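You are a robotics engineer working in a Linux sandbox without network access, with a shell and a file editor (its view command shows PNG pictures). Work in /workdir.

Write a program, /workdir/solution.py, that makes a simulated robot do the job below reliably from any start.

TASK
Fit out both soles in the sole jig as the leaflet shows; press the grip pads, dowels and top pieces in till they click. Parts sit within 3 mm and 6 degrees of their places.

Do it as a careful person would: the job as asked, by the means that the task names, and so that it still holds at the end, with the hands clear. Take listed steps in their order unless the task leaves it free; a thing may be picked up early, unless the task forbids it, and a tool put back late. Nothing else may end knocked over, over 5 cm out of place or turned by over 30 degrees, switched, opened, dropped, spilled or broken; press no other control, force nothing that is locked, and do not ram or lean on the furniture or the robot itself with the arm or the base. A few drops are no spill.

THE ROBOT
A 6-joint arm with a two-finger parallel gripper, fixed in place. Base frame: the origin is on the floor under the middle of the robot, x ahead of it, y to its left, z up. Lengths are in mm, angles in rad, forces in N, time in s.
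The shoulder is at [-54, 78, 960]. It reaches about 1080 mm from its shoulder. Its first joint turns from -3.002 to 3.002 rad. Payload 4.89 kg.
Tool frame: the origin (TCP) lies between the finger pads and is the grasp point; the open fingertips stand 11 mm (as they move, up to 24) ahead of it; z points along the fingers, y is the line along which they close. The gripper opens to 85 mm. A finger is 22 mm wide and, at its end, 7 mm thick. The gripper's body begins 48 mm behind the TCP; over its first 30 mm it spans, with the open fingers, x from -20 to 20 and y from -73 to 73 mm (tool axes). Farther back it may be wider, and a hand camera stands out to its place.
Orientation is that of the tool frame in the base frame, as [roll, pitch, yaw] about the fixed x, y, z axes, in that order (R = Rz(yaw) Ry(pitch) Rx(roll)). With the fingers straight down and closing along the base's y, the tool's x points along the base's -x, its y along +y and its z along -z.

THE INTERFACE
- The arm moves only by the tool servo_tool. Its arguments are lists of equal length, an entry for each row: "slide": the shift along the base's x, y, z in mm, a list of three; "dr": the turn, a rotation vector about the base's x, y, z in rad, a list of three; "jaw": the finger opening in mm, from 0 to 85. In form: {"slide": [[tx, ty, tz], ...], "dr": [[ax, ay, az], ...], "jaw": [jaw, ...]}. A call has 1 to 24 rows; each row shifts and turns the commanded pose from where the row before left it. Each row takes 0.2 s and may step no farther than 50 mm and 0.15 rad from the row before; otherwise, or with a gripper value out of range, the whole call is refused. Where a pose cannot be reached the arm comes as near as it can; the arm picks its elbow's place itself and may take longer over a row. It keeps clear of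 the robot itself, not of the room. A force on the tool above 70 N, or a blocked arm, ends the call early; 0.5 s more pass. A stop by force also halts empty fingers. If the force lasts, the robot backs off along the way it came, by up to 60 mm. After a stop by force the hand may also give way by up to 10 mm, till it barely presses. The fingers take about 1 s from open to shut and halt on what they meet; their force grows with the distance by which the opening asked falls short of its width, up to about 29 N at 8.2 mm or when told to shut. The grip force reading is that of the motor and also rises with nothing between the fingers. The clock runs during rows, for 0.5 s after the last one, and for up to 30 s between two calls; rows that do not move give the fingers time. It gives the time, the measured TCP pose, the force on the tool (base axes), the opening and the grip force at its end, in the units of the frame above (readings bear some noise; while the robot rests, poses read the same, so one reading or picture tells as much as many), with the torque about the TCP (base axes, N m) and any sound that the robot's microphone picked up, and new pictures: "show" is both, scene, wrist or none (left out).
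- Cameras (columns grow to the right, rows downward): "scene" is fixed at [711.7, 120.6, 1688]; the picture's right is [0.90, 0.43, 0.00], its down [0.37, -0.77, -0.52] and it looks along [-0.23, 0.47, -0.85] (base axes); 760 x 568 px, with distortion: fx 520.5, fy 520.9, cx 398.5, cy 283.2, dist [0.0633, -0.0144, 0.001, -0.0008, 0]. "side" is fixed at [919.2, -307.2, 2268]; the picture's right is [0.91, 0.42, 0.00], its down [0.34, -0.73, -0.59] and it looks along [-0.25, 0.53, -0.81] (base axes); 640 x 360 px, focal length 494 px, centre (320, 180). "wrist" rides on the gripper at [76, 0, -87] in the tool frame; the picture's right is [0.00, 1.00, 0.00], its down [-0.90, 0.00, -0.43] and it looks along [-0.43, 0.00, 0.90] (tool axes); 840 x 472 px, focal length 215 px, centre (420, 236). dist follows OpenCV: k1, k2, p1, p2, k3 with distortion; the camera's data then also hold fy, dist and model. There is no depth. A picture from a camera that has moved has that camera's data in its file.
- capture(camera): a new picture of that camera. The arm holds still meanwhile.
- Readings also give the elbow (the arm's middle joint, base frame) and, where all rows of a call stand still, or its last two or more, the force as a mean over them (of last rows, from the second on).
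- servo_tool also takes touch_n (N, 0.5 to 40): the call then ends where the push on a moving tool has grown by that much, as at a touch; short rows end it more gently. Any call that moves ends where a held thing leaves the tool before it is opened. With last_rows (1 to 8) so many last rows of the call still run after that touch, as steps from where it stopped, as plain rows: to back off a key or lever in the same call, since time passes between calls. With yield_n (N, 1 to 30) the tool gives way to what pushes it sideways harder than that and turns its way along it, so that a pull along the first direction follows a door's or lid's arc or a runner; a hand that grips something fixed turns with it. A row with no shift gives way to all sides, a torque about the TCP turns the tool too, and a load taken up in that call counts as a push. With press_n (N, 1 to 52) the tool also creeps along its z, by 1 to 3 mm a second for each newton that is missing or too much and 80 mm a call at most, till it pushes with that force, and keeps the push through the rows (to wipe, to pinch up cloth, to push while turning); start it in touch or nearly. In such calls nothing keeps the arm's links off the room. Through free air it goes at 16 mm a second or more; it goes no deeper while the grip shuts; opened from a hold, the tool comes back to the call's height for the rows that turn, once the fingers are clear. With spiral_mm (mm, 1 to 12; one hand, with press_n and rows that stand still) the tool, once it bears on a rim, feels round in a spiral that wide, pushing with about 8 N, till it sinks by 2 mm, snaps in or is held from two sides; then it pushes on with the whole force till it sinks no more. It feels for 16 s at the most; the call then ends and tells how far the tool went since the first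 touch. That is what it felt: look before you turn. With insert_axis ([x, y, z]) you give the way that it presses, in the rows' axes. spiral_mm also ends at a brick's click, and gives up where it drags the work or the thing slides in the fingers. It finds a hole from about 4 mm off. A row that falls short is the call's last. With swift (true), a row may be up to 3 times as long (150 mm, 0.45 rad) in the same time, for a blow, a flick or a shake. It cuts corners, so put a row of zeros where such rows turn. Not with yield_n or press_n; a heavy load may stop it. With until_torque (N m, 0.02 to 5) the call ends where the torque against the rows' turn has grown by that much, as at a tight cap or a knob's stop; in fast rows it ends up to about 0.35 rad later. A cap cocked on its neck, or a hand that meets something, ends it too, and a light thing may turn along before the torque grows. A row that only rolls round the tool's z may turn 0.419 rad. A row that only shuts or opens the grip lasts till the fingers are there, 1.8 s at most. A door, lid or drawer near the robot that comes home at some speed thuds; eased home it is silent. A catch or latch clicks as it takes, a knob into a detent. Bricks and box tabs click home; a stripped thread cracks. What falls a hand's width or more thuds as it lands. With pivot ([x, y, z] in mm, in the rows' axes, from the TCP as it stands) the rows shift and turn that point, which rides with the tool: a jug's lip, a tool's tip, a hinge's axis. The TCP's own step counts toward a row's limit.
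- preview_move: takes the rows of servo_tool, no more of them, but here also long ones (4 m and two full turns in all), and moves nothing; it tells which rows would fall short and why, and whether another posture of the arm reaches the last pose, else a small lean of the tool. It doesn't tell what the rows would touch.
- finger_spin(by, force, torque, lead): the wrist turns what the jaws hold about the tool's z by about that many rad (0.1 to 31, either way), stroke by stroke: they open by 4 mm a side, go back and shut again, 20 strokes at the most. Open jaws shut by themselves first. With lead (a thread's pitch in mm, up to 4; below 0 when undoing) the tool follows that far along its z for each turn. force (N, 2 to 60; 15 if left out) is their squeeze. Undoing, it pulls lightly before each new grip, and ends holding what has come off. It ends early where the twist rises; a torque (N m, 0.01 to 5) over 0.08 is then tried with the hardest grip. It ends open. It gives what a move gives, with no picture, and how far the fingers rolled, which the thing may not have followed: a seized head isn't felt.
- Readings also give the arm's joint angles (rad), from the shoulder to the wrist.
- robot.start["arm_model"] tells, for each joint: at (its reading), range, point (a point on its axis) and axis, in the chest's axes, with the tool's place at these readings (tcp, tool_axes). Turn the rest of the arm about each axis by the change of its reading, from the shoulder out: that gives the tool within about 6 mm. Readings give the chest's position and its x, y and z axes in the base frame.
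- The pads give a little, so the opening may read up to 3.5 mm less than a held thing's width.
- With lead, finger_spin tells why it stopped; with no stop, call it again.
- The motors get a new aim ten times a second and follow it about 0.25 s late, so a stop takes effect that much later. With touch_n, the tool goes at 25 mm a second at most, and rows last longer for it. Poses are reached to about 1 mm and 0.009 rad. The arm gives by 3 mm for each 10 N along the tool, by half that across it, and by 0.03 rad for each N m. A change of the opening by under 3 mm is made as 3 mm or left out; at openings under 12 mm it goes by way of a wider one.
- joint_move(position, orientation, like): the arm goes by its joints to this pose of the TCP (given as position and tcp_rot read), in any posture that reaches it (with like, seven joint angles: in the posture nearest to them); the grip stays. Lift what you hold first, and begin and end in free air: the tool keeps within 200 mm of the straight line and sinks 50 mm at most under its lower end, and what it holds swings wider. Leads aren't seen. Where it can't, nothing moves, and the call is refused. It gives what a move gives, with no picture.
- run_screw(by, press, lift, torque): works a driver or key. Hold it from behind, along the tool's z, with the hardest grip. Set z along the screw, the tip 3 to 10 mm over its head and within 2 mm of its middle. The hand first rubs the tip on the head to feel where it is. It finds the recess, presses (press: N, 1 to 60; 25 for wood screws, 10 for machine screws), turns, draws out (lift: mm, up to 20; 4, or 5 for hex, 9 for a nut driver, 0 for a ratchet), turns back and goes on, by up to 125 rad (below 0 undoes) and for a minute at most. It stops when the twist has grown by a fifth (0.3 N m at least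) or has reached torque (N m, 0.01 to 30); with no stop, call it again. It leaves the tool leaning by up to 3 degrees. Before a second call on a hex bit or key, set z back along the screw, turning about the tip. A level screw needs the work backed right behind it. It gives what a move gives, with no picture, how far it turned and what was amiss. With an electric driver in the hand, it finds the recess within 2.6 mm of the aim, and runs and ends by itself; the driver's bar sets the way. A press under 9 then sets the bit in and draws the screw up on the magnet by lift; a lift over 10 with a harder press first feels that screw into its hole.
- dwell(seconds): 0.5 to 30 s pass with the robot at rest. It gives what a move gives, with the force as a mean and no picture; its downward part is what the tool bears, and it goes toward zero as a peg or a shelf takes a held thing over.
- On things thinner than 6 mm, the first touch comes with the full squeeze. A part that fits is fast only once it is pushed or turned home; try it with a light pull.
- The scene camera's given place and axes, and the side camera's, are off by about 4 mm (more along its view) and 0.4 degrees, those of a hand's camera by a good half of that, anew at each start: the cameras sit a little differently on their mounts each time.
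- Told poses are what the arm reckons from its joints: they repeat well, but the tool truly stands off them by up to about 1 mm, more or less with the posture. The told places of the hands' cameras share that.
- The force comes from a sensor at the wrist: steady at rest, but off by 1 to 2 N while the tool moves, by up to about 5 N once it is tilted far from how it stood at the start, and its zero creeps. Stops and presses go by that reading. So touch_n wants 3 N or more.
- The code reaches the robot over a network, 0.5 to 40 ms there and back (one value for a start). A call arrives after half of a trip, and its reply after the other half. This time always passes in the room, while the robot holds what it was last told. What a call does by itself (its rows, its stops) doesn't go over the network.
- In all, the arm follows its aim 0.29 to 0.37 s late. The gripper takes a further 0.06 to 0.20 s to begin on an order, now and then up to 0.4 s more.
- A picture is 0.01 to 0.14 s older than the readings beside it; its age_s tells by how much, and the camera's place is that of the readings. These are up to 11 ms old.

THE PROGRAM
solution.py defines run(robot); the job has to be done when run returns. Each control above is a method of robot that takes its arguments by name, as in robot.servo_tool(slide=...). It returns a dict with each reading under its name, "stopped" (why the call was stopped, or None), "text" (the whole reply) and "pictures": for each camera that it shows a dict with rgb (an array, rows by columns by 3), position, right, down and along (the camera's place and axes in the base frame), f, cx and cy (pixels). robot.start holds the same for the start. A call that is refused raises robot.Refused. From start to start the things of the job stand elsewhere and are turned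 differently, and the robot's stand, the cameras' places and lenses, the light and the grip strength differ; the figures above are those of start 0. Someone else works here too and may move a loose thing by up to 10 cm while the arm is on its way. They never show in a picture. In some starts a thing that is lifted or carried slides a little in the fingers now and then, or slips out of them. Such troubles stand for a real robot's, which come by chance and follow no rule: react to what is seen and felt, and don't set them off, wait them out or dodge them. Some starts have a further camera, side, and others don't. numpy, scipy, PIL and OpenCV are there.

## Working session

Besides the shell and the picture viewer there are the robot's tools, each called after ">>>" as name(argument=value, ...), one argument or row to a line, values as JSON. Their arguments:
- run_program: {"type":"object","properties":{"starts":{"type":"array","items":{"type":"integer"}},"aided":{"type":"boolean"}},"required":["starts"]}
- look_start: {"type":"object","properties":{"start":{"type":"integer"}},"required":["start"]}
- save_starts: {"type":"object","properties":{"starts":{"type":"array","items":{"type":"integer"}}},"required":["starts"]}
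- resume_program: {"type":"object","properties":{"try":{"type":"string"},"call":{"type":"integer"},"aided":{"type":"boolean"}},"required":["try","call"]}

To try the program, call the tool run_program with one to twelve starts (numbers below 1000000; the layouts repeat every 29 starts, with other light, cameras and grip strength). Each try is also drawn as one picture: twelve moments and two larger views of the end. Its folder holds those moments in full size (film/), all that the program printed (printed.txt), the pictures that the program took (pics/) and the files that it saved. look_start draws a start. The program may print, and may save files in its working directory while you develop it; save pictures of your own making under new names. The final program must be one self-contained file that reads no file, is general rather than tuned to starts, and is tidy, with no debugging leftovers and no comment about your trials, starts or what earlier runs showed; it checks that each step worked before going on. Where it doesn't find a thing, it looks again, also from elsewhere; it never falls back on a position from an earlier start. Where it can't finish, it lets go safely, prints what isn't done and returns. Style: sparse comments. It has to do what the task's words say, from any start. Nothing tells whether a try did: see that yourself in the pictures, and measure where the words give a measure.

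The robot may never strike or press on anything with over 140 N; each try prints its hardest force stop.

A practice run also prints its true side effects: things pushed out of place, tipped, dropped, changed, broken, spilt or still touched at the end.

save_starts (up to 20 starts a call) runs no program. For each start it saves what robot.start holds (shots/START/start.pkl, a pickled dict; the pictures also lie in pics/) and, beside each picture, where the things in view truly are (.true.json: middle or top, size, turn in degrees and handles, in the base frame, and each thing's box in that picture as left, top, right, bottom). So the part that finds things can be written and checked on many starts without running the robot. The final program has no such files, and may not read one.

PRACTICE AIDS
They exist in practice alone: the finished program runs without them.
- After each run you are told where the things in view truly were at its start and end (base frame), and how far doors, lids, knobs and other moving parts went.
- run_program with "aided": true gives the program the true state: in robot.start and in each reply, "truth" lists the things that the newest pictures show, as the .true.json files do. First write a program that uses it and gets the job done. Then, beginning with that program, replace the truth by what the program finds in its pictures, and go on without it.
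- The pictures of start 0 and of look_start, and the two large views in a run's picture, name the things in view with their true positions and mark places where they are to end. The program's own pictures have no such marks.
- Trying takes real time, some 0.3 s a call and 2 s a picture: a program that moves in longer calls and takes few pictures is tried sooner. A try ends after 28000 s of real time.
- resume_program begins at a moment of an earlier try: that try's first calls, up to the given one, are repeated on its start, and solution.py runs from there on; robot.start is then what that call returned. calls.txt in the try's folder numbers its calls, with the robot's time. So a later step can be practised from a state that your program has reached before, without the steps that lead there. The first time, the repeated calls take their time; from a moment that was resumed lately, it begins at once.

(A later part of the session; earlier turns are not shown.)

```bash
cd /workdir; cat > lg.sh <<'E'
d=${1:-$(ls -d runs/* | tail -1)}
grep -v capture $d/log.txt | sed -e 's/F\[[^]]*\] \(w[0-9.]* g[0-9.-]*\) mean force: /\1 M/' -e 's/; the commanded pose now lies.*got//' -e 's/the force on the tool changed by as much as was asked/touch/' | awk '/^   # (dz|err)/{printf " %s",$0;next}{printf "\n%s",$0}'
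E
sh lg.sh
```

```text
1 t82.4 6r [-88.1, 98.2, 1.6] j85.0  -> [413.3, 795.0, 856.2] w85.0 g0.0 M[-0.67, 0.39, 0.28]
   # left sole 0.82 [397.66, 779.87, 772.0] yaw 44.91 tilt [0.0, 0.0] 0.99 level 772.14 1.0 loose [397.68, 779.91, 772.17] yaw 44.91 tilt [0.0, 0.08] 1.0
3 t84.5 6r [93.0, -95.0, -0.0] j85.0  -> [506.0, 699.9, 856.3] w85.0 g0.0 M[-0.19, 0.01, 0.05]
   # right sole 0.81 [488.48, 686.57, 772.0] yaw 44.95 tilt [0.0, 0.0] 0.99 level 772.15 0.99 loose [488.5, 686.6, 772.16] yaw 44.95 tilt [0.01, 0.05] 0.99
5 t88.6 16r [255.4, -148.2, -51.0] j66.0  -> [761.1, 551.3, 805.2] w66.5 g0.2 M[-0.23, 0.39, 0.11]
   # grip pad 0.87 [705.25, 603.81, 766.0] yaw -42.66 tilt [0.0, 0.0] 1.0 level 765.81 1.0 loose [705.18, 603.91, 765.82] yaw -42.67 tilt [-0.11, 0.52] 1.0
7 t90.4 5r [-56.4, 52.1, -8.6] j66.0  -> [704.3, 603.3, 796.1] w66.5 g0.1 M[-0.26, 0.47, 0.4]
8 t91.7 3r [0.0, -0.0, -3.0] j66.0  -> [705.0, 603.5, 793.4] w66.5 g0.0 M[-0.38, 0.08, 0.29]
9 t93.0 3r [0.0, 0.0, -12.0] j66.0  -> [705.0, 603.7, 781.6] w66.5 g0.1 M[-0.2, 0.21, 0.21]
10 t95.5 2r [0.0, 0.0, 0.0] j0.0  -> [705.0, 603.8, 782.1] w46.5 g28.2 M[-0.44, 0.04, 1.83]
   # hold [-0.16  0.04 16.1 ]
   # gripped [4.53, -0.06, -8.31] yaw 1.41 tilt [-7.17, 1.7] 0.98
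12 t97.1 4r [0.0, 0.0, 54.0] j0.0  -> [705.1, 603.7, 835.2] w46.5 g27.7 M[-0.65, -0.09, -0.13]
   # lifted [4.36, -0.01, -8.54] yaw 0.61 tilt [-7.85, 1.04] 0.84
14 t100.4 13r [-307.6, 176.1, 0.0] j0.0  -> [397.0, 779.7, 835.7] w46.5 g27.3 M[-0.53, 0.21, -0.06]
   # hover [1.23, 0.69, -2.28] yaw -0.99 tilt [-1.38, -0.14] 0.65
   # sole [0.14, 0.29, 0.31] yaw -0.08 tilt [0.0, 0.0] 0.98
16 t102.0 4r [37.9, 39.7, -29.6] j0.0  -> [434.5, 819.4, 806.2] w49.7 g29.0 M[-0.4, 0.2, 0.42]
17 t103.2 2r [0.9, 0.2, 0.0] j0.0  -> [435.6, 819.9, 805.7] F[-0.7, 0.1, 0.1] w50.0 g29.4     # err [0.35, 0.24, 9.3] yaw -0.01 tilt [-0.35, -0.14]
18 t104.5 3r [0.0, 0.0, -1.0] j0.0  -> [435.8, 818.8, 804.7] w50.0 g28.5 M[-0.29, 0.16, 0.09]    # dz [-0.29 -0.68  8.3 ]
19 t105.8 3r [0.0, 0.0, -1.0] j0.0  -> [435.8, 818.9, 803.8] w50.0 g29.1 M[-0.32, 0.28, 0.01]    # dz [-0.21 -0.61  7.4 ]
20 t107.2 3r [0.0, 0.0, -1.0] j0.0  -> [436.0, 818.9, 802.6] w50.0 g29.0 M[-0.45, 0.19, 0.0]    # dz [-0.07 -0.75  6.2 ]
21 t108.5 3r [0.0, 0.0, -1.0] j0.0  -> [435.7, 819.0, 801.4] w50.0 g29.2 M[-0.37, 0.2, 0.12]    # dz [-0.21 -0.47  5.  ]
22 t109.8 3r [0.0, 0.0, -1.0] j0.0  -> [435.9, 818.9, 800.3] w50.0 g28.7 M[-0.29, 0.23, 0.21]    # dz [-0.14 -0.68  3.9 ]
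23 t111.2 3r [0.0, 0.0, -1.0] j0.0  -> [435.8, 818.7, 799.5] w50.0 g29.1 M[-0.38, 0.4, 0.2]    # dz [-0.36 -0.75  3.1 ]
24 t112.5 3r [0.0, 0.0, -1.0] j0.0  -> [435.8, 818.7, 799.5] w50.0 g28.4 M[-0.4, 0.48, 0.2]    # dz [-0.36 -0.75  3.1 ]
25 t113.8 3r [0.0, 0.0, -1.0] j0.0  -> [435.9, 818.9, 798.4] w50.0 g28.8 M[-0.37, 0.97, 1.76]    # dz [-0.14 -0.68  2.  ]
26 t115.2 3r [0.0, 0.0, -1.0] j0.0  -> [435.9, 819.3, 798.0] w50.0 g28.9 M[-0.48, 1.36, 3.68]    # dz [ 0.12 -0.36  1.6 ]
27 t116.5 3r [0.0, 0.0, -1.0] j0.0  -> [435.7, 819.9, 797.7] w50.0 g29.1 M[-0.59, 1.65, 3.33]    # dz [0.4 0.2 1.3]
28 t117.8 3r [0.0, 0.0, -1.0] j0.0  -> [435.8, 819.7, 795.2] w50.0 g28.9 M[-0.8, 0.36, 1.74]    # dz [ 0.37 -0.04 -1.2 ]
29 t119.1 3r [0.0, 0.0, -1.0] j0.0  -> [435.9, 819.8, 795.1] w50.0 g28.6 M[-0.91, -0.24, 2.49]    # dz [ 0.51 -0.04 -1.3 ]
30 t120.5 3r [0.0, 0.0, -1.0] j0.0  -> [436.3, 820.1, 795.0] w50.0 g28.8 M[-1.17, -0.74, 4.23]    # dz [ 0.98 -0.04 -1.4 ]
31 t121.8 3r [0.0, 0.0, -2.0] j0.0  -> [436.1, 819.9, 794.9] w50.0 g28.8 M[0.03, -0.01, 6.61]    # dz [ 0.72 -0.08 -1.5 ]
32 t123.1 3r [0.0, 0.0, -2.0] j0.0  -> [436.0, 819.6, 794.9] w50.0 g29.2 M[-0.52, 1.97, 10.39]    # dz [ 0.48 -0.22 -1.5 ]
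33 t124.5 3r [0.0, 0.0, -2.0] j0.0  -> [436.3, 820.0, 794.8] w50.0 g28.7 M[-2.33, -2.01, 13.62]    # dz [ 0.93 -0.15 -1.6 ]
34 t125.8 3r [0.0, 0.0, -2.0] j0.0  -> [436.3, 819.9, 794.7] w50.0 g28.6 M[-1.38, 0.8, 16.77]    # dz [ 0.9  -0.18 -1.7 ]
35 t127.1 3r [0.0, 0.0, -2.0] j0.0  -> [436.3, 820.1, 794.7] w50.0 g28.5 M[-1.46, -2.03, 20.01]    # dz [ 1.04 -0.04 -1.7 ]
36 t128.5 3r [0.0, 0.0, -2.0] j0.0  -> [435.8, 820.0, 793.5] w50.0 g29.0 M[-2.09, -1.68, 21.77] / heard: snap    # dz [ 0.62  0.21 -2.9 ]
37 t129.8 3r [0.0, 0.0, -2.0] j0.0  -> [435.9, 820.1, 793.5] w50.0 g29.2 M[-1.9, -3.2, 25.28]    # dz [ 0.76  0.21 -2.9 ]
38 t131.1 3r [0.0, 0.0, -2.0] j0.0  -> [435.9, 820.1, 793.5] w50.0 g28.7 M[-2.51, -0.99, 28.71]    # dz [ 0.79  0.21 -2.9 ]
39 t132.5 3r [0.0, 0.0, -2.0] j0.0  -> [436.0, 820.1, 793.4] w50.0 g28.7 M[-2.89, -1.57, 30.79]    # dz [ 0.9   0.17 -2.99]
41 t134.9 2r [0.0, 0.0, 0.0] j66.0  -> [435.9, 820.2, 793.5] w65.5 g0.0 M[-0.54, 0.47, 0.5]
42 t136.4 4r [0.0, 0.0, 50.0] j66.0  -> [435.7, 819.7, 825.0] w65.5 g0.0 M[-0.59, -0.23, 0.26]
   # grip pad 0.76 [436.29, 820.63, 778.0] yaw 45.81 tilt [0.0, 0.0] 0.95 level 777.58 0.94 loose [436.17, 820.85, 777.63] yaw 46.61 tilt [-2.16, 1.48] 0.97
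44 t140.4 16r [350.8, -326.1, -8.8] j24.0  -> [786.3, 492.5, 816.3] w24.1 g0.1 M[0.18, 0.29, -0.04]
   # dowel 0.48 [734.67, 437.67, 777.0] yaw 48.00 tilt [0.0, 0.0] 0.96 level 775.38 0.96 loose [734.66, 437.7, 775.38] yaw 51.47 tilt [0.07, -0.13] 0.96
46 t142.2 5r [-52.6, -56.0, -11.2] j24.0  -> [733.9, 436.7, 805.1] w24.1 g0.0 M[-0.42, 0.13, 0.14]
47 t143.5 3r [0.0, 0.0, -3.0] j24.0  -> [733.8, 437.0, 801.7] w24.1 g0.0 M[-0.58, 0.41, 0.32]
48 t144.7 2r [0.7, 0.5, 0.0] j24.0  -> [734.6, 437.5, 801.6] F[-0.6, 0.5, 0.2] w24.1 g0.1 
49 t146.0 3r [0.0, 0.0, -12.0] j24.0  -> [734.7, 437.4, 790.0] w24.1 g0.1 M[-0.27, 0.56, 0.32]
50 t147.5 2r [0.0, 0.0, 0.0] j0.0  -> [734.7, 437.4, 790.1] w8.0 g28.7 M[-0.42, 0.51, 0.6]
   # hold [-0.18  0.16 13.1 ]
   # gripped [8.11, 1.14, -10.43] yaw 2.74 tilt [4.44, 4.09] 0.63
52 t149.1 4r [0.0, 0.0, 45.6] j0.0  -> [734.5, 437.3, 835.7] w8.0 g28.9 M[-0.72, 0.27, 0.11]
   # lifted [0.98, 0.11, -0.02] yaw 0.00 tilt [-0.06, 0.05] 0.5
54 t153.0 15r [-337.8, 342.0, 0.0] j0.0  -> [396.4, 779.2, 835.2] w8.0 g29.2 M[-0.49, 0.4, 0.03]
   # hover [2.42, -0.44, 0.04] yaw 0.00 tilt [0.34, 0.01] 0.5
   # sole [0.13, -1.02, 0.27] yaw 0.24 tilt [0.0, 0.0] 0.93
56 t154.6 4r [-53.9, -55.8, -17.9] j0.0  -> [342.3, 723.6, 817.3] w8.0 g28.6 M[-0.62, 0.04, -0.19]
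57 t155.7 2r [1.1, 0.6, 0.0] j0.0  -> [343.2, 723.9, 817.4] F[-0.3, 0.5, 0.0] w8.0 g28.9 
58 t156.9 2r [0.4, 0.4, 0.0] j0.0  -> [344.2, 724.4, 817.3] F[-0.1, 0.7, 0.3] w8.0 g28.8 
59 t158.0 2r [-0.4, 0.0, 0.0] j0.0  -> [344.2, 724.4, 817.3] F[-0.2, 0.7, 0.2] w8.0 g29.2     # err [0.36, -0.36, 10.2] yaw 0.24 tilt [0.12, -0.11]
60 t159.3 3r [0.0, 0.0, -1.0] j0.0  -> [343.8, 725.3, 816.3] w8.0 g29.1 M[-0.31, 0.49, 0.16]    # dz [0.71 0.56 9.2 ]
61 t160.7 3r [0.0, 0.0, -1.0] j0.0  -> [343.7, 725.3, 815.4] w8.0 g28.7 M[-0.28, 0.49, 0.0]    # dz [0.64 0.63 8.3 ]
62 t162.0 3r [0.0, 0.0, -1.0] j0.0  -> [343.9, 725.2, 814.4] w8.0 g28.7 M[-0.32, 0.79, 0.52]    # dz [0.71 0.42 7.3 ]
63 t163.3 3r [0.0, 0.0, -1.0] j0.0  -> [343.2, 724.2, 813.8] w8.0 g28.1 M[-0.59, 0.16, 1.7]    # dz [-0.51  0.21  6.7 ]
64 t164.7 3r [0.0, 0.0, -1.0] j0.0  -> [343.2, 724.1, 813.5] w8.0 g28.6 M[-0.64, 0.07, 2.28]    # dz [-0.56  0.14  6.4 ]
65 t166.0 3r [0.0, 0.0, -1.0] j0.0  -> [343.3, 724.3, 813.0] w8.0 g28.8 M[-0.68, 0.19, 3.43]    # dz [-0.35  0.21  5.9 ]
66 t167.3 3r [0.0, 0.0, -1.0] j0.0  -> [343.3, 724.3, 812.8] w8.0 g28.9 M[-0.77, 0.09, 4.3]    # dz [-0.35  0.21  5.7 ]
67 t168.7 3r [0.0, 0.0, -2.0] j0.0  -> [343.3, 724.4, 812.2] w8.0 g28.6 M[-1.19, -0.7, 7.54]    # dz [-0.28  0.28  5.1 ]
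68 t170.0 3r [0.0, 0.0, -2.0] j0.0  -> [343.4, 724.4, 810.9] w8.0 g28.8 M[-1.48, -1.11, 9.7]    # dz [-0.21  0.21  3.8 ]
69 t171.3 3r [0.0, 0.0, -2.0] j0.0  -> [343.4, 724.5, 810.4] w8.0 g28.8 M[-1.61, -1.34, 11.51]    # dz [-0.11  0.28  3.3 ]
70 t172.7 3r [0.0, 0.0, -2.0] j0.0  -> [343.5, 724.7, 806.9] w8.0 g28.6 M[-0.77, -0.13, 9.21] / heard: snap    # dz [ 0.1   0.35 -0.2 ]
71 t174.0 3r [0.0, 0.0, -2.0] j0.0  -> [343.5, 724.8, 806.6] w8.0 g28.5 M[-1.39, -1.19, 11.41]    # dz [ 0.17  0.42 -0.5 ]
72 t175.3 3r [0.0, 0.0, -2.0] j0.0  -> [343.7, 725.0, 806.2] w8.0 g28.7 M[-1.37, -1.47, 14.62]    # dz [ 0.48  0.42 -0.9 ]
73 t176.7 3r [0.0, 0.0, -2.0] j0.0  -> [344.1, 725.4, 804.9] w8.0 g28.9 M[0.1, -0.84, 16.97]    # dz [ 1.08  0.42 -2.2 ]
74 t178.0 3r [0.0, 0.0, -2.0] j0.0  -> [344.2, 725.5, 803.0] w8.0 g28.6 M[-0.05, -1.03, 17.39]    # dz [ 1.23  0.42 -4.1 ]
75 t179.3 3r [0.0, 0.0, -2.0] j0.0  -> [344.4, 725.5, 801.0] w8.0 g28.9 M[-0.77, 0.23, 17.24]    # dz [ 1.37  0.29 -6.1 ]
76 t180.7 3r [0.0, 0.0, -2.0] j0.0  -> [344.2, 725.8, 799.0] w8.0 g28.7 M[-0.05, -1.59, 17.4]    # dz [ 1.43  0.63 -8.1 ]
77 t182.0 3r [0.0, 0.0, -2.0] j0.0  -> [344.3, 725.8, 796.9] w8.0 g28.2 M[-1.06, 0.28, 17.48]    # dz [  1.51   0.6  -10.2 ]
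78 t183.3 3r [0.0, 0.0, -2.0] j0.0  -> [344.5, 725.8, 795.9] w8.0 g28.9 M[-0.58, -2.07, 19.58]    # dz [  1.64   0.42 -11.2 ]
79 t184.6 3r [0.0, 0.0, -2.0] j0.0  -> [344.5, 725.7, 795.9] w8.0 g28.7 M[-1.54, -0.43, 21.93]    # dz [  1.57   0.35 -11.2 ]
80 t186.0 3r [0.0, 0.0, -2.0] j0.0  -> [344.5, 725.7, 795.9] w8.0 g29.1 M[-2.22, -1.27, 25.67]    # dz [  1.57   0.35 -11.2 ]
81 t187.3 3r [0.0, 0.0, -2.0] j0.0  -> [344.5, 725.7, 795.9] w8.0 g28.0 M[-2.77, -2.3, 29.55]    # dz [  1.57   0.35 -11.2 ]
82 t188.6 3r [0.0, 0.0, -2.0] j0.0  -> [344.5, 725.7, 795.9] w8.0 g28.8 M[-3.35, -3.3, 33.49]    # dz [  1.59   0.35 -11.2 ]
84 t191.0 2r [0.0, 0.0, 0.0] j24.0  -> [344.4, 725.7, 795.8] w23.4 g0.0 M[-0.53, 0.65, 1.57]
85 t192.6 4r [0.0, 0.0, 50.0] j24.0  -> [343.4, 724.6, 828.4] w23.4 g0.1 M[-0.54, 0.15, 0.11]
```

```bash
cd /workdir; ls; ls src runs; cat mk.sh; cat src/a_geom.py src/b_shapes.py
```

```text
an.py
ba.py
blocks.npy
col.py
dev.py
he_cam.npy
he_tcp.npy
lg.sh
mk.sh
mont.py
mv.py
pics
runs
sh2.py
sh3.py
sh4.py
sh5.py
shapes.py
shots
sole.npy
solution.py
src
start0
t1.py
tr.py
v
runs:
003_start0
004_start0
005_start0
006_start0
007_start1
008_start0

src:
a_geom.py
b_shapes.py
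c_vision.py
d_hand.py
log.py
x1.py
x2.py
x3.py
x_base.py
cd /workdir/src; cat a_geom.py b_shapes.py c_vision.py d_hand.py "$@" > ../solution.py
"""Fit out two shoe soles in the sole jig: soles, grip pads, dowels, three heel lifts, top pieces.

Poses are 4x4 matrices in the base frame (mm). A part's frame lies in the middle of its
top face, x towards the toe. The jig's frame lies on top of its blue rests.
"""
import copy

import cv2
import numpy as np
from scipy.interpolate import PchipInterpolator
from scipy.spatial.transform import Rotation as Rot

UP = np.array([0.0, 0.0, 1.0])


class Trouble(Exception):
    """A step did not work."""


# ---------------------------------------------------------------- geometry

def pose(p=(0, 0, 0), turn=(0, 0, 0)):
    T = np.eye(4)
    T[:3, :3] = Rot.from_rotvec(turn).as_matrix()
    T[:3, 3] = p
    return T


def flat(x=0.0, y=0.0, z=0.0, yaw=0.0):
    return pose((x, y, z), (0, 0, yaw))


def apply(T, points):
    return np.asarray(points, float) @ T[:3, :3].T + T[:3, 3]


def inv(T):
    return np.linalg.inv(T)


def yaw_of(T):
    return float(np.arctan2(T[1, 0], T[0, 0]))


def tilt_of(T):
    return float(np.arccos(np.clip(T[2, 2], -1, 1)))


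def wrap(angle):
    return (angle + np.pi) % (2 * np.pi) - np.pi


def shifted(T, d):
    return pose(d) @ T


def at_height(T, z):
    return shifted(T, UP * (z - T[2, 3]))


def unit(v):
    return v / np.maximum(np.linalg.norm(v, axis=-1, keepdims=True), 1e-9)


def hand_down(p, yaw, pitch=0.0):
    """Tool pose with the fingers down, leaning by pitch towards yaw, the camera behind them."""
    return flat(*p, yaw) @ pose(turn=(0, np.pi - pitch, 0))


def heading(tool):
    return float(np.arctan2(-tool[0, 1], tool[1, 1]))


def robust_solve(residuals, sigma, scale=0.35):
    """Gauss-Newton with Cauchy weights; sigma is each unknown's prior spread (0: fixed)."""
    sigma = np.asarray(sigma, float)
    free = np.flatnonzero(sigma)
    x = np.zeros(len(sigma))
    r0 = residuals(x)
    steps = np.eye(len(sigma))[free] * 1e-4
    J = np.stack([(residuals(s) - r0) / 1e-4 for s in steps], axis=1)
    r = r0
    for width in (6, 4, 2, 1.5, 1, 1, 1, 1):
        w = 1 / (1 + (r / (scale * width)) ** 2)
        H = (J.T * w) @ J + np.diag(1 / sigma[free] ** 2)
        x[free] = -np.linalg.solve(H, (J.T * w) @ r0)
        r = r0 + J @ x[free]
    return x, r


# ---------------------------------------------------------------- the parts

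def circle(x, y, radius, n=20):
    a = np.arange(n) * 2 * np.pi / n
    return np.c_[x + radius * np.cos(a), y + radius * np.sin(a)]


def box(x, y, length, width):
    return np.array([(-1, -1), (1, -1), (1, 1), (-1, 1)]) * (length / 2, width / 2) + (x, y)


def sole_outline(side):
    x = [-122.5, -122, -120, -115, -110, -100, -90, -80, -70, -60, -50, -40, -30, -20, -10, 0,
         10, 20, 30, 40, 50, 60, 70, 80, 90, 100, 110, 115, 120, 122, 122.8]
    width = [0, 9.5, 20.2, 34.6, 42.7, 51.8, 55.4, 56.6, 57.1, 56.5, 54.7, 52.5, 51.4, 52.4, 56.3,
             61.1, 66.6, 73.5, 79.7, 82.4, 81.7, 79.9, 77.6, 72.3, 64.6, 55, 41.7, 32.5, 19.1, 10, 0]
    s = 0.15 - 122.65 * np.cos(np.linspace(0, np.pi, 90))
    half = PchipInterpolator(x, width)(s) / 2
    swing = side * np.interp(s, [-50, -10, 10, 30, 50, 70, 90, 123], [0, 0.15, 0.42, 0.9, 1.7, 2.85, 4.3, 7.15])
    return np.vstack([np.c_[s, swing - half], np.c_[s, swing + half][-2:0:-1]])


def heel_outline(inset):
    half = np.array([(32, 28.25), (20, 28.4), (6.5, 27.9), (0.5, 27.6), (-4.4, 27.2), (-9.1, 26.15),
                     (-13.6, 24.35), (-17.8, 22.25), (-21.8, 19.8), (-25.2, 16.6), (-28, 12.9),
                     (-30.2, 8.9), (-31.7, 4.6), (-32, 0)]) * (1 - inset / 32, 1 - inset / 28.4)
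    return np.vstack([half, half[-2::-1] * (1, -1)])


def edge_points(polygon, spacing):
    """Points along a counter-clockwise polygon, and their outward normals."""
    sides = np.roll(polygon, -1, axis=0) - polygon
    ends = np.cumsum(np.linalg.norm(sides, axis=1))
    n = int(ends[-1] / spacing)
    s = (np.arange(n) + 0.5) * ends[-1] / n
    i = np.searchsorted(ends, s)
    along = unit(sides[i])
    points = polygon[i] + sides[i] - along * (ends[i] - s)[:, None]
    return points, np.c_[along[:, 1], -along[:, 0]]


class Shape:
    """A flat part. Its colour is log(red/green), log(blue/green) and log brightness against the bench."""

    def __init__(self, name, outlines, thick, colour, holes=(), spacing=2.5):
        self.name, self.outlines, self.thick = name, outlines, thick
        self.colour, self.holes = np.array(colour), [circle(*h) for h in holes]
        rims = [edge_points(o, spacing) for o in outlines]
        bores = [edge_points(h, 1.2) for h in self.holes]
        points = np.vstack([p for p, _ in rims + bores])
        normals = np.vstack([n for _, n in rims] + [-n for _, n in bores])
        self.points = np.c_[points, np.zeros(len(points))]
        self.normals = np.c_[normals, np.zeros(len(points))]
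        self.on_rim = np.arange(len(points)) < sum(len(p) for p, _ in rims)
        self.radius = np.linalg.norm(points, axis=1).max()

    def corners(self):
        top = self.points[self.on_rim]
        return np.vstack([top, top - UP * self.thick])


HEEL_X, DOWEL_X = -90.5, (-77.5, -103.5)
PAD_X, PAD_Y = 55.7, 2.0
NEST_Y = 65.1
LEFT, RIGHT = 1, -1


def make_sole(name, side):
    holes = [(x, 0, 4.05) for x in DOWEL_X] + [(PAD_X + d, side * PAD_Y, 3.8) for d in (-22, 22)]
    return Shape(name, [sole_outline(side)], 10, (0.31, -0.36, -0.3), holes, 3.5)


def make_lift(name, inset, colour):
    return Shape(name, [heel_outline(inset)], 6, colour, [(-13, 0, 4.6), (13, 0, 4.6)])


SOLES = {LEFT: make_sole("left sole", LEFT), RIGHT: make_sole("right sole", RIGHT)}
PAD = Shape("grip pad", [circle(0, 0, 1, 64) * (40, 25)], 6, (0.76, -0.05, -0.85))
DOWEL = Shape("dowel", [circle(0, 0, 4)], 29, (0.27, -0.36, -0.3), spacing=1.0)
DARK = make_lift("dark lift", 0, (0.3, -0.09, -0.97))
PALE = make_lift("pale lift", 0.45, (0.1, -0.17, 0.0))
TAN = make_lift("tan lift", 0.85, (0.49, -0.5, -0.43))
TOP = Shape("top piece", [heel_outline(1.15)], 9, (0.02, 0.08, -1.15))
JIG = Shape("jig", [box(x, side * y, length, width) for side in (LEFT, RIGHT)
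                    for x, y, length, width in ((-87, NEST_Y, 59, 39.8), (55.4, 69.4, 75.2, 46))],
            14, (-0.4, 0.5, -0.8), spacing=4)

REST_Z = 760.2
TRAY_Z = {PAD: 6, DOWEL: 17, DARK: 6, PALE: 6, TAN: 6, TOP: 9}
```

```bash
cd /workdir; cat src/c_vision.py src/d_hand.py
```

```text
# ---------------------------------------------------------------- vision

def tip_reach(opening):
    """How far the fingertips stand ahead of the TCP."""
    return float(np.interp(opening, [0, 20, 40, 55, 70, 85], [24, 23.7, 22, 19.7, 16.2, 11]))


def block(xs, ys, zs):
    return np.array([(x, y, z) for x in xs for y in ys for z in zs], float)


class View:
    """A picture with its camera's pose."""

    def __init__(self, picture, camera=None):
        self.image = picture["rgb"].astype(np.float32)
        self.focal = np.array([picture["f"], picture.get("fy", picture["f"])])
        self.centre = np.array([picture["cx"], picture["cy"]])
        self.dist = picture.get("dist")
        if camera is None:
            camera = pose(picture["position"])
            camera[:3, :3] = np.c_[picture["right"], picture["down"], picture["along"]]
        self.camera = camera
        self.clear = np.zeros(self.image.shape[:2], np.uint8)
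        self.clear[4:-4, 4:-4] = 1

    def project(self, points, camera=None):
        camera = self.camera if camera is None else camera
        q = (points - camera[:3, 3]) @ camera[:3, :3]
        xy = np.clip(q[..., :2] / np.maximum(q[..., 2:], 1.0), -8, 8)
        if self.dist is not None:
            k1, k2, p1, p2, k3 = self.dist
            x, y = xy[..., 0], xy[..., 1]
            r2 = np.minimum(x * x + y * y, 1.5)
            gain = 1 + k1 * r2 + k2 * r2 ** 2 + k3 * r2 ** 3
            xy = np.stack([x * gain + 2 * p1 * x * y + p2 * (r2 + 2 * x * x),
                           y * gain + 2 * p2 * x * y + p1 * (r2 + 2 * y * y)], axis=-1)
        return xy * self.focal + self.centre

    def hide(self, points, margin=3):
        hull = cv2.convexHull(np.round(self.project(points)).astype(np.int32))
        cv2.fillConvexPoly(self.clear, hull, 0)
        cv2.polylines(self.clear, [hull], True, 0, 2 * margin)

    def hide_gripper(self, tool, opening):
        half, tip = opening / 2, tip_reach(opening)
        self.hide(apply(tool, block((-38, 38), (-45, 45), (-60, -70))))
        for s in (1, -1):
            self.hide(apply(tool, block((-11, 11), (s * half, s * (half + 8)), (tip, tip - 38))), 2)
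            self.hide(apply(tool, block((-9, 9), (s * (half + 7), s * (half + 15)), (tip - 14, tip - 40))))
            self.hide(apply(tool, np.vstack([
                block((-19, 19), (s * half, s * (half + 32)), (tip - 38,)),
                block((-19, 19), (s * 6, s * 75), (-68,))])))

    def without(self, things):
        """The same view with these (shape, pose) pairs masked out."""
        other = copy.copy(self)
        other.clear = self.clear.copy()
        for shape, T in things:
            other.hide(apply(T, shape.corners()))
        return other

    def sample(self, uv, source=None, mode=cv2.INTER_CUBIC):
        uv = uv.astype(np.float32)
        return cv2.remap(self.image if source is None else source, uv[..., 0], uv[..., 1], mode)

    def sees(self, uv):
        return self.sample(np.atleast_2d(uv).reshape(-1, uv.shape[-2], 2), self.clear,
                           cv2.INTER_NEAREST).reshape(uv.shape[:-1]) > 0

    def plan(self, plane, half, step):
        """The picture laid on a plane: columns along its x, rows along its y."""
        s = np.arange(-int(half / step), int(half / step) + 1) * step
        x, y = np.meshgrid(s, s)
        uv = self.project(apply(plane, np.stack([x, y, 0 * x], axis=-1)))
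        return self.sample(uv, mode=cv2.INTER_LINEAR), self.sees(uv)

    def edges(self, uv, normal, radius):
        """Offset (px) and strength of the best colour edge along each normal."""
        t = np.arange(-radius - 1.5, radius + 1.51, 0.25)
        across = normal[:, ::-1] * (-0.7, 0.7)
        line = uv[:, None] + t[:, None] * normal[:, None]
        profile = sum(self.sample(line + k * across[:, None]) for k in (-1, 0, 1)) / 3
        slope = np.linalg.norm(profile[:, 4:] - profile[:, :-4], axis=2)
        t = t[2:-2]
        peak = np.zeros(slope.shape, bool)
        peak[:, 1:-1] = (slope[:, 1:-1] >= slope[:, 2:]) & (slope[:, 1:-1] >= slope[:, :-2])
        rated = slope * peak * np.exp(-0.5 * (t / radius) ** 2)
        best = rated.argmax(axis=1)
        strength = (slope * peak)[np.arange(len(uv)), best]
        w = np.maximum(slope - 0.6 * strength[:, None], 0) * (abs(t - t[best, None]) < 1.3)
        return (w @ t) / np.maximum(w.sum(axis=1), 1e-6), strength


def likeness(rgb, white, colour):
    """From 0 to 1: how well pixels match a part's colour."""
    level = np.log((np.maximum(rgb, 0) + 4) / (white + 4))
    hue = np.stack([level[..., 0] - level[..., 1], level[..., 2] - level[..., 1]], axis=-1)
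    size = np.linalg.norm(colour[:2])
    off = hue - colour[:2]
    along = off @ colour[:2] / size
    across = (off ** 2).sum(axis=-1) - along ** 2
    d2 = (along / (0.05 + 0.17 * size)) ** 2 + across / (0.055 + 0.07 * size) ** 2
    d2 += ((level.mean(axis=-1) - colour[2]) / 0.5) ** 2
    return np.exp(-0.25 * d2 ** 2).astype(np.float32)


def stencil(shape, yaw, step):
    """Kernel that averages over a shape and takes off the average over a band round it."""
    band = max(2, round(5 / step))
    n = int(shape.radius / step) + band + 1
    turn = flat(yaw=yaw)[:2, :2]
    inside = np.zeros((2 * n + 1, 2 * n + 1), np.uint8)

    def fill(polygons, value):
        for polygon in polygons:
            cv2.fillPoly(inside, [np.round((polygon @ turn.T / step + n) * 16).astype(np.int32)], value, shift=4)

    fill(shape.outlines, 1)
    fill(shape.holes, 0)
    around = cv2.dilate(inside, cv2.getStructuringElement(cv2.MORPH_ELLIPSE, (2 * band + 1,) * 2)) - inside
    return (inside / inside.sum() - around / around.sum()).astype(np.float32)


def candidates(view, shape, plane, half, step, yaws, rate, count=1):
    """The best matches of a shape on a plane, as (score, pose), best first."""
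    rgb, seen = view.plan(plane, half + shape.radius + 6, step)
    rating = np.where(seen, rate(rgb), 0.3).astype(np.float32)
    scores = np.stack([cv2.filter2D(rating, -1, stencil(shape, yaw, step), borderType=cv2.BORDER_REPLICATE)
                       for yaw in yaws])
    best = scores.max(axis=0)
    middle = len(best) // 2
    y, x = (np.indices(best.shape) - middle) * step
    best[np.maximum(abs(x), abs(y)) > half] = -1
    found = []
    for _ in range(count):
        i = np.unravel_index(best.argmax(), best.shape)
        found.append((float(best[i]), plane @ flat(x[i], y[i], 0, yaws[scores[:, i[0], i[1]].argmax()])))
        best[np.hypot(x - x[i], y - y[i]) < max(12, min(shape.radius, 45))] = -1
    return found


def match_edges(view, shape, T, radius, walls=True):
    """Pair a shape's visible edges with the picture's: points, pixels, pixel normals, number tried."""
    normals = shape.normals @ T[:3, :3].T
    top = apply(T, shape.points)
    uv = view.project(top)
    tangent = unit(view.project(top + 0.2 * np.cross(T[:3, 2], normals)) - uv)
    n = tangent[:, ::-1] * (1, -1)
    foot = view.project(top - T[:3, 2] * shape.thick)
    wall = abs(((foot - uv) * n).sum(axis=1))
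    facing = shape.on_rim & (((view.camera[:3, 3] - top) * normals).sum(axis=1) > 0)
    wide = facing & (wall > 3.5) & walls
    use_top = ~facing | (wall < 0.5) | (wide & (radius < 0.6 * wall))
    use_foot = wide | (facing & (radius > 2.5) & walls)
    points = np.vstack([shape.points[use_top], shape.points[use_foot] - UP * shape.thick])
    uv, n = np.vstack([uv[use_top], foot[use_foot]]), np.vstack([n[use_top], n[use_foot]])
    seen = view.sees(uv)
    if not seen.any():
        return points[:0], uv[:0], n[:0], 0
    points, uv, n = points[seen], uv[seen], n[seen]
    offset, strength = view.edges(uv, n, radius)
    good = strength > 5
    return points[good], (uv + offset[:, None] * n)[good], n[good], len(uv)


LYING = (20, 20, 0, 0, 0, 0.3)
LEVEL = (20, 20, 10, 0, 0, 0.3)
LOOSE = (20, 20, 10, 0.2, 0.2, 0.3)


def fit(view, shape, T, sigma=LYING, radii=(4, 3, 2, 1.5, 1.5), walls=True):
    """Refine a pose on the picture's edges. Gives it with the share of edges that agree."""
    share = 0.0
    for radius in radii:
        points, uv, n, tried = match_edges(view, shape, T, radius, walls)
        if len(points) < 12:
            return T, 0.0

        def residuals(x):
            return ((view.project(apply(T @ pose(x[:3], x[3:]), points)) - uv) * n).sum(axis=1)

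        x, r = robust_solve(residuals, sigma)
        T = T @ pose(x[:3], x[3:])
        share = np.sum(abs(r) < 0.7) / max(tried, 0.3 * len(shape.points))
    return T, float(share)


def blueness(rgb):
    red, green, blue = np.moveaxis(np.maximum(rgb, 0) + 4, -1, 0)
    return np.clip(np.minimum(np.log(blue / red) - 0.25, np.log(blue / green) - 0.15) / 0.15, 0, 1)


def spot_jig(view):
    """Rough pose of the jig anywhere in reach, with its score."""
    plane = flat(0, 0, REST_Z)
    _, T = candidates(view, JIG, plane, 1100, 6, np.radians(np.arange(0, 360, 6)), blueness)[0]
    yaws = np.radians(np.r_[-8:9, 172:189])
    return candidates(view, JIG, T, 40, 2, yaws, blueness)[0]


def calibrate(shots, mount, jig):
    """Camera mount and jig pose that explain the rests' edges in all (view, tool pose) shots."""
    share = 0.0
    for radius in (6, 4, 3, 2, 1.5, 1.5):
        pairs = []
        for view, tool in shots:
            view.camera = tool @ mount
            pairs.append((view, tool, *match_edges(view, JIG, jig, radius, walls=False)))

        def residuals(x):
            camera, T = mount @ pose(x[:3], x[3:6]), jig @ flat(x[6], x[7], 0, x[8])
            return np.concatenate([((view.project(apply(T, points), tool @ camera) - uv) * n).sum(axis=1)
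                                   for view, tool, points, uv, n, _ in pairs])

        x, r = robust_solve(residuals, (3, 3, 3, 0.005, 0.005, 0.005, 20, 20, 0.2), 0.5)
        mount, jig = mount @ pose(x[:3], x[3:6]), jig @ flat(x[6], x[7], 0, x[8])
        share = np.sum(abs(r) < 1) / max(sum(p[-1] for p in pairs), 200)
    return mount, jig, share


# ---------------------------------------------------------------- the arm

class Hand:
    """Moves the tool and keeps the latest readings."""

    def __init__(self, robot):
        self.robot = robot
        self.reply = robot.start
        self.aim = self.tool
        self.jaw = 85.0
        model = robot.start["arm_model"]
        joints, side = np.array(model["point"]), np.array(model["axis"][1])

        def span(v):
            return np.linalg.norm(v - side * (v @ side))

        self.hub = joints[0] + robot.start["chest position"]
        self.length = span(joints[3] - joints[1]) + span(joints[4] - joints[3])
        self.offset = (joints[6] - joints[0]) @ side
        roll_axis = np.array(model["axis"][6])
        self.nose = (model["tcp"] - joints[5]) @ roll_axis
        self.neck = abs((joints[6] - joints[5]) @ np.array(model["axis"][5]))

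    @property
    def tool(self):
        T = pose(self.reply["position"])
        T[:3, :3] = Rot.from_euler("xyz", self.reply["tcp_rot"]).as_matrix()
        return T

    @property
    def opening(self):
        return self.reply["gripper_width"]

    @property
    def force(self):
        return np.array(self.reply["ft_force"], float)

    def arm_plane(self, T):
        wrist = T[:3, 3] - self.nose * T[:3, 2] - self.hub
        return wrist, np.arctan2(wrist[1], wrist[0]) - np.arcsin(self.offset / np.hypot(*wrist[:2]))

    def spare_reach(self, T):
        wrist, angle = self.arm_plane(T)
        side = np.array([-np.sin(angle), np.cos(angle), 0])
        return self.length - np.linalg.norm(wrist - self.neck * unit(np.cross(T[:3, 2], side)) - self.offset * side)

    def within_reach(self, T, spare=6):
        """T, drawn towards the robot as far as is needed."""
        inward = unit((self.hub - T[:3, 3]) * (1, 1, 0))
        for _ in range(200):
            if self.spare_reach(T) >= spare:
                break
            T = shifted(T, 2 * inward)
        return T

    def send(self, slides, turns=None, **options):
        turns = np.zeros((len(slides), 3)) if turns is None else turns
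        self.reply = self.robot.servo_tool(
            slide=np.asarray(slides, float).tolist(), dr=np.asarray(turns, float).tolist(),
            jaw=[float(self.jaw)] * len(slides), show="none", **options)
        if self.reply["stopped"] or "press_n" in options or "out of reach" in self.reply["text"]:
            self.aim = self.tool
            return not self.reply["stopped"]
        for slide, turn in zip(slides, turns):
            self.aim[:3, 3] += slide
            self.aim[:3, :3] = Rot.from_rotvec(turn).as_matrix() @ self.aim[:3, :3]
        return True

    def move(self, *goals, jaw=None, step=40.0, settle=2, **options):
        """Go through the goals in straight lines. False if the robot stopped on the way."""
        if jaw is not None:
            self.jaw = jaw
        rows, last = [], self.aim
        for goal in goals:
            slide = goal[:3, 3] - last[:3, 3]
            turn = Rot.from_matrix(goal[:3, :3] @ last[:3, :3].T).as_rotvec()
            n = int(max(np.linalg.norm(slide) / step, np.linalg.norm(turn) / 0.14)) + 1
            rows += [np.r_[slide, turn] / n] * n
            last = goal
        rows = np.array(rows + [np.zeros(6)] * settle)
        return all(self.send(rows[i:i + 24, :3], rows[i:i + 24, 3:], **options) for i in range(0, len(rows), 24))

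    def grip(self, jaw):
        self.jaw = float(np.clip(jaw, 0, 85))
        self.send(np.zeros((2, 3)))
        return self.opening
```

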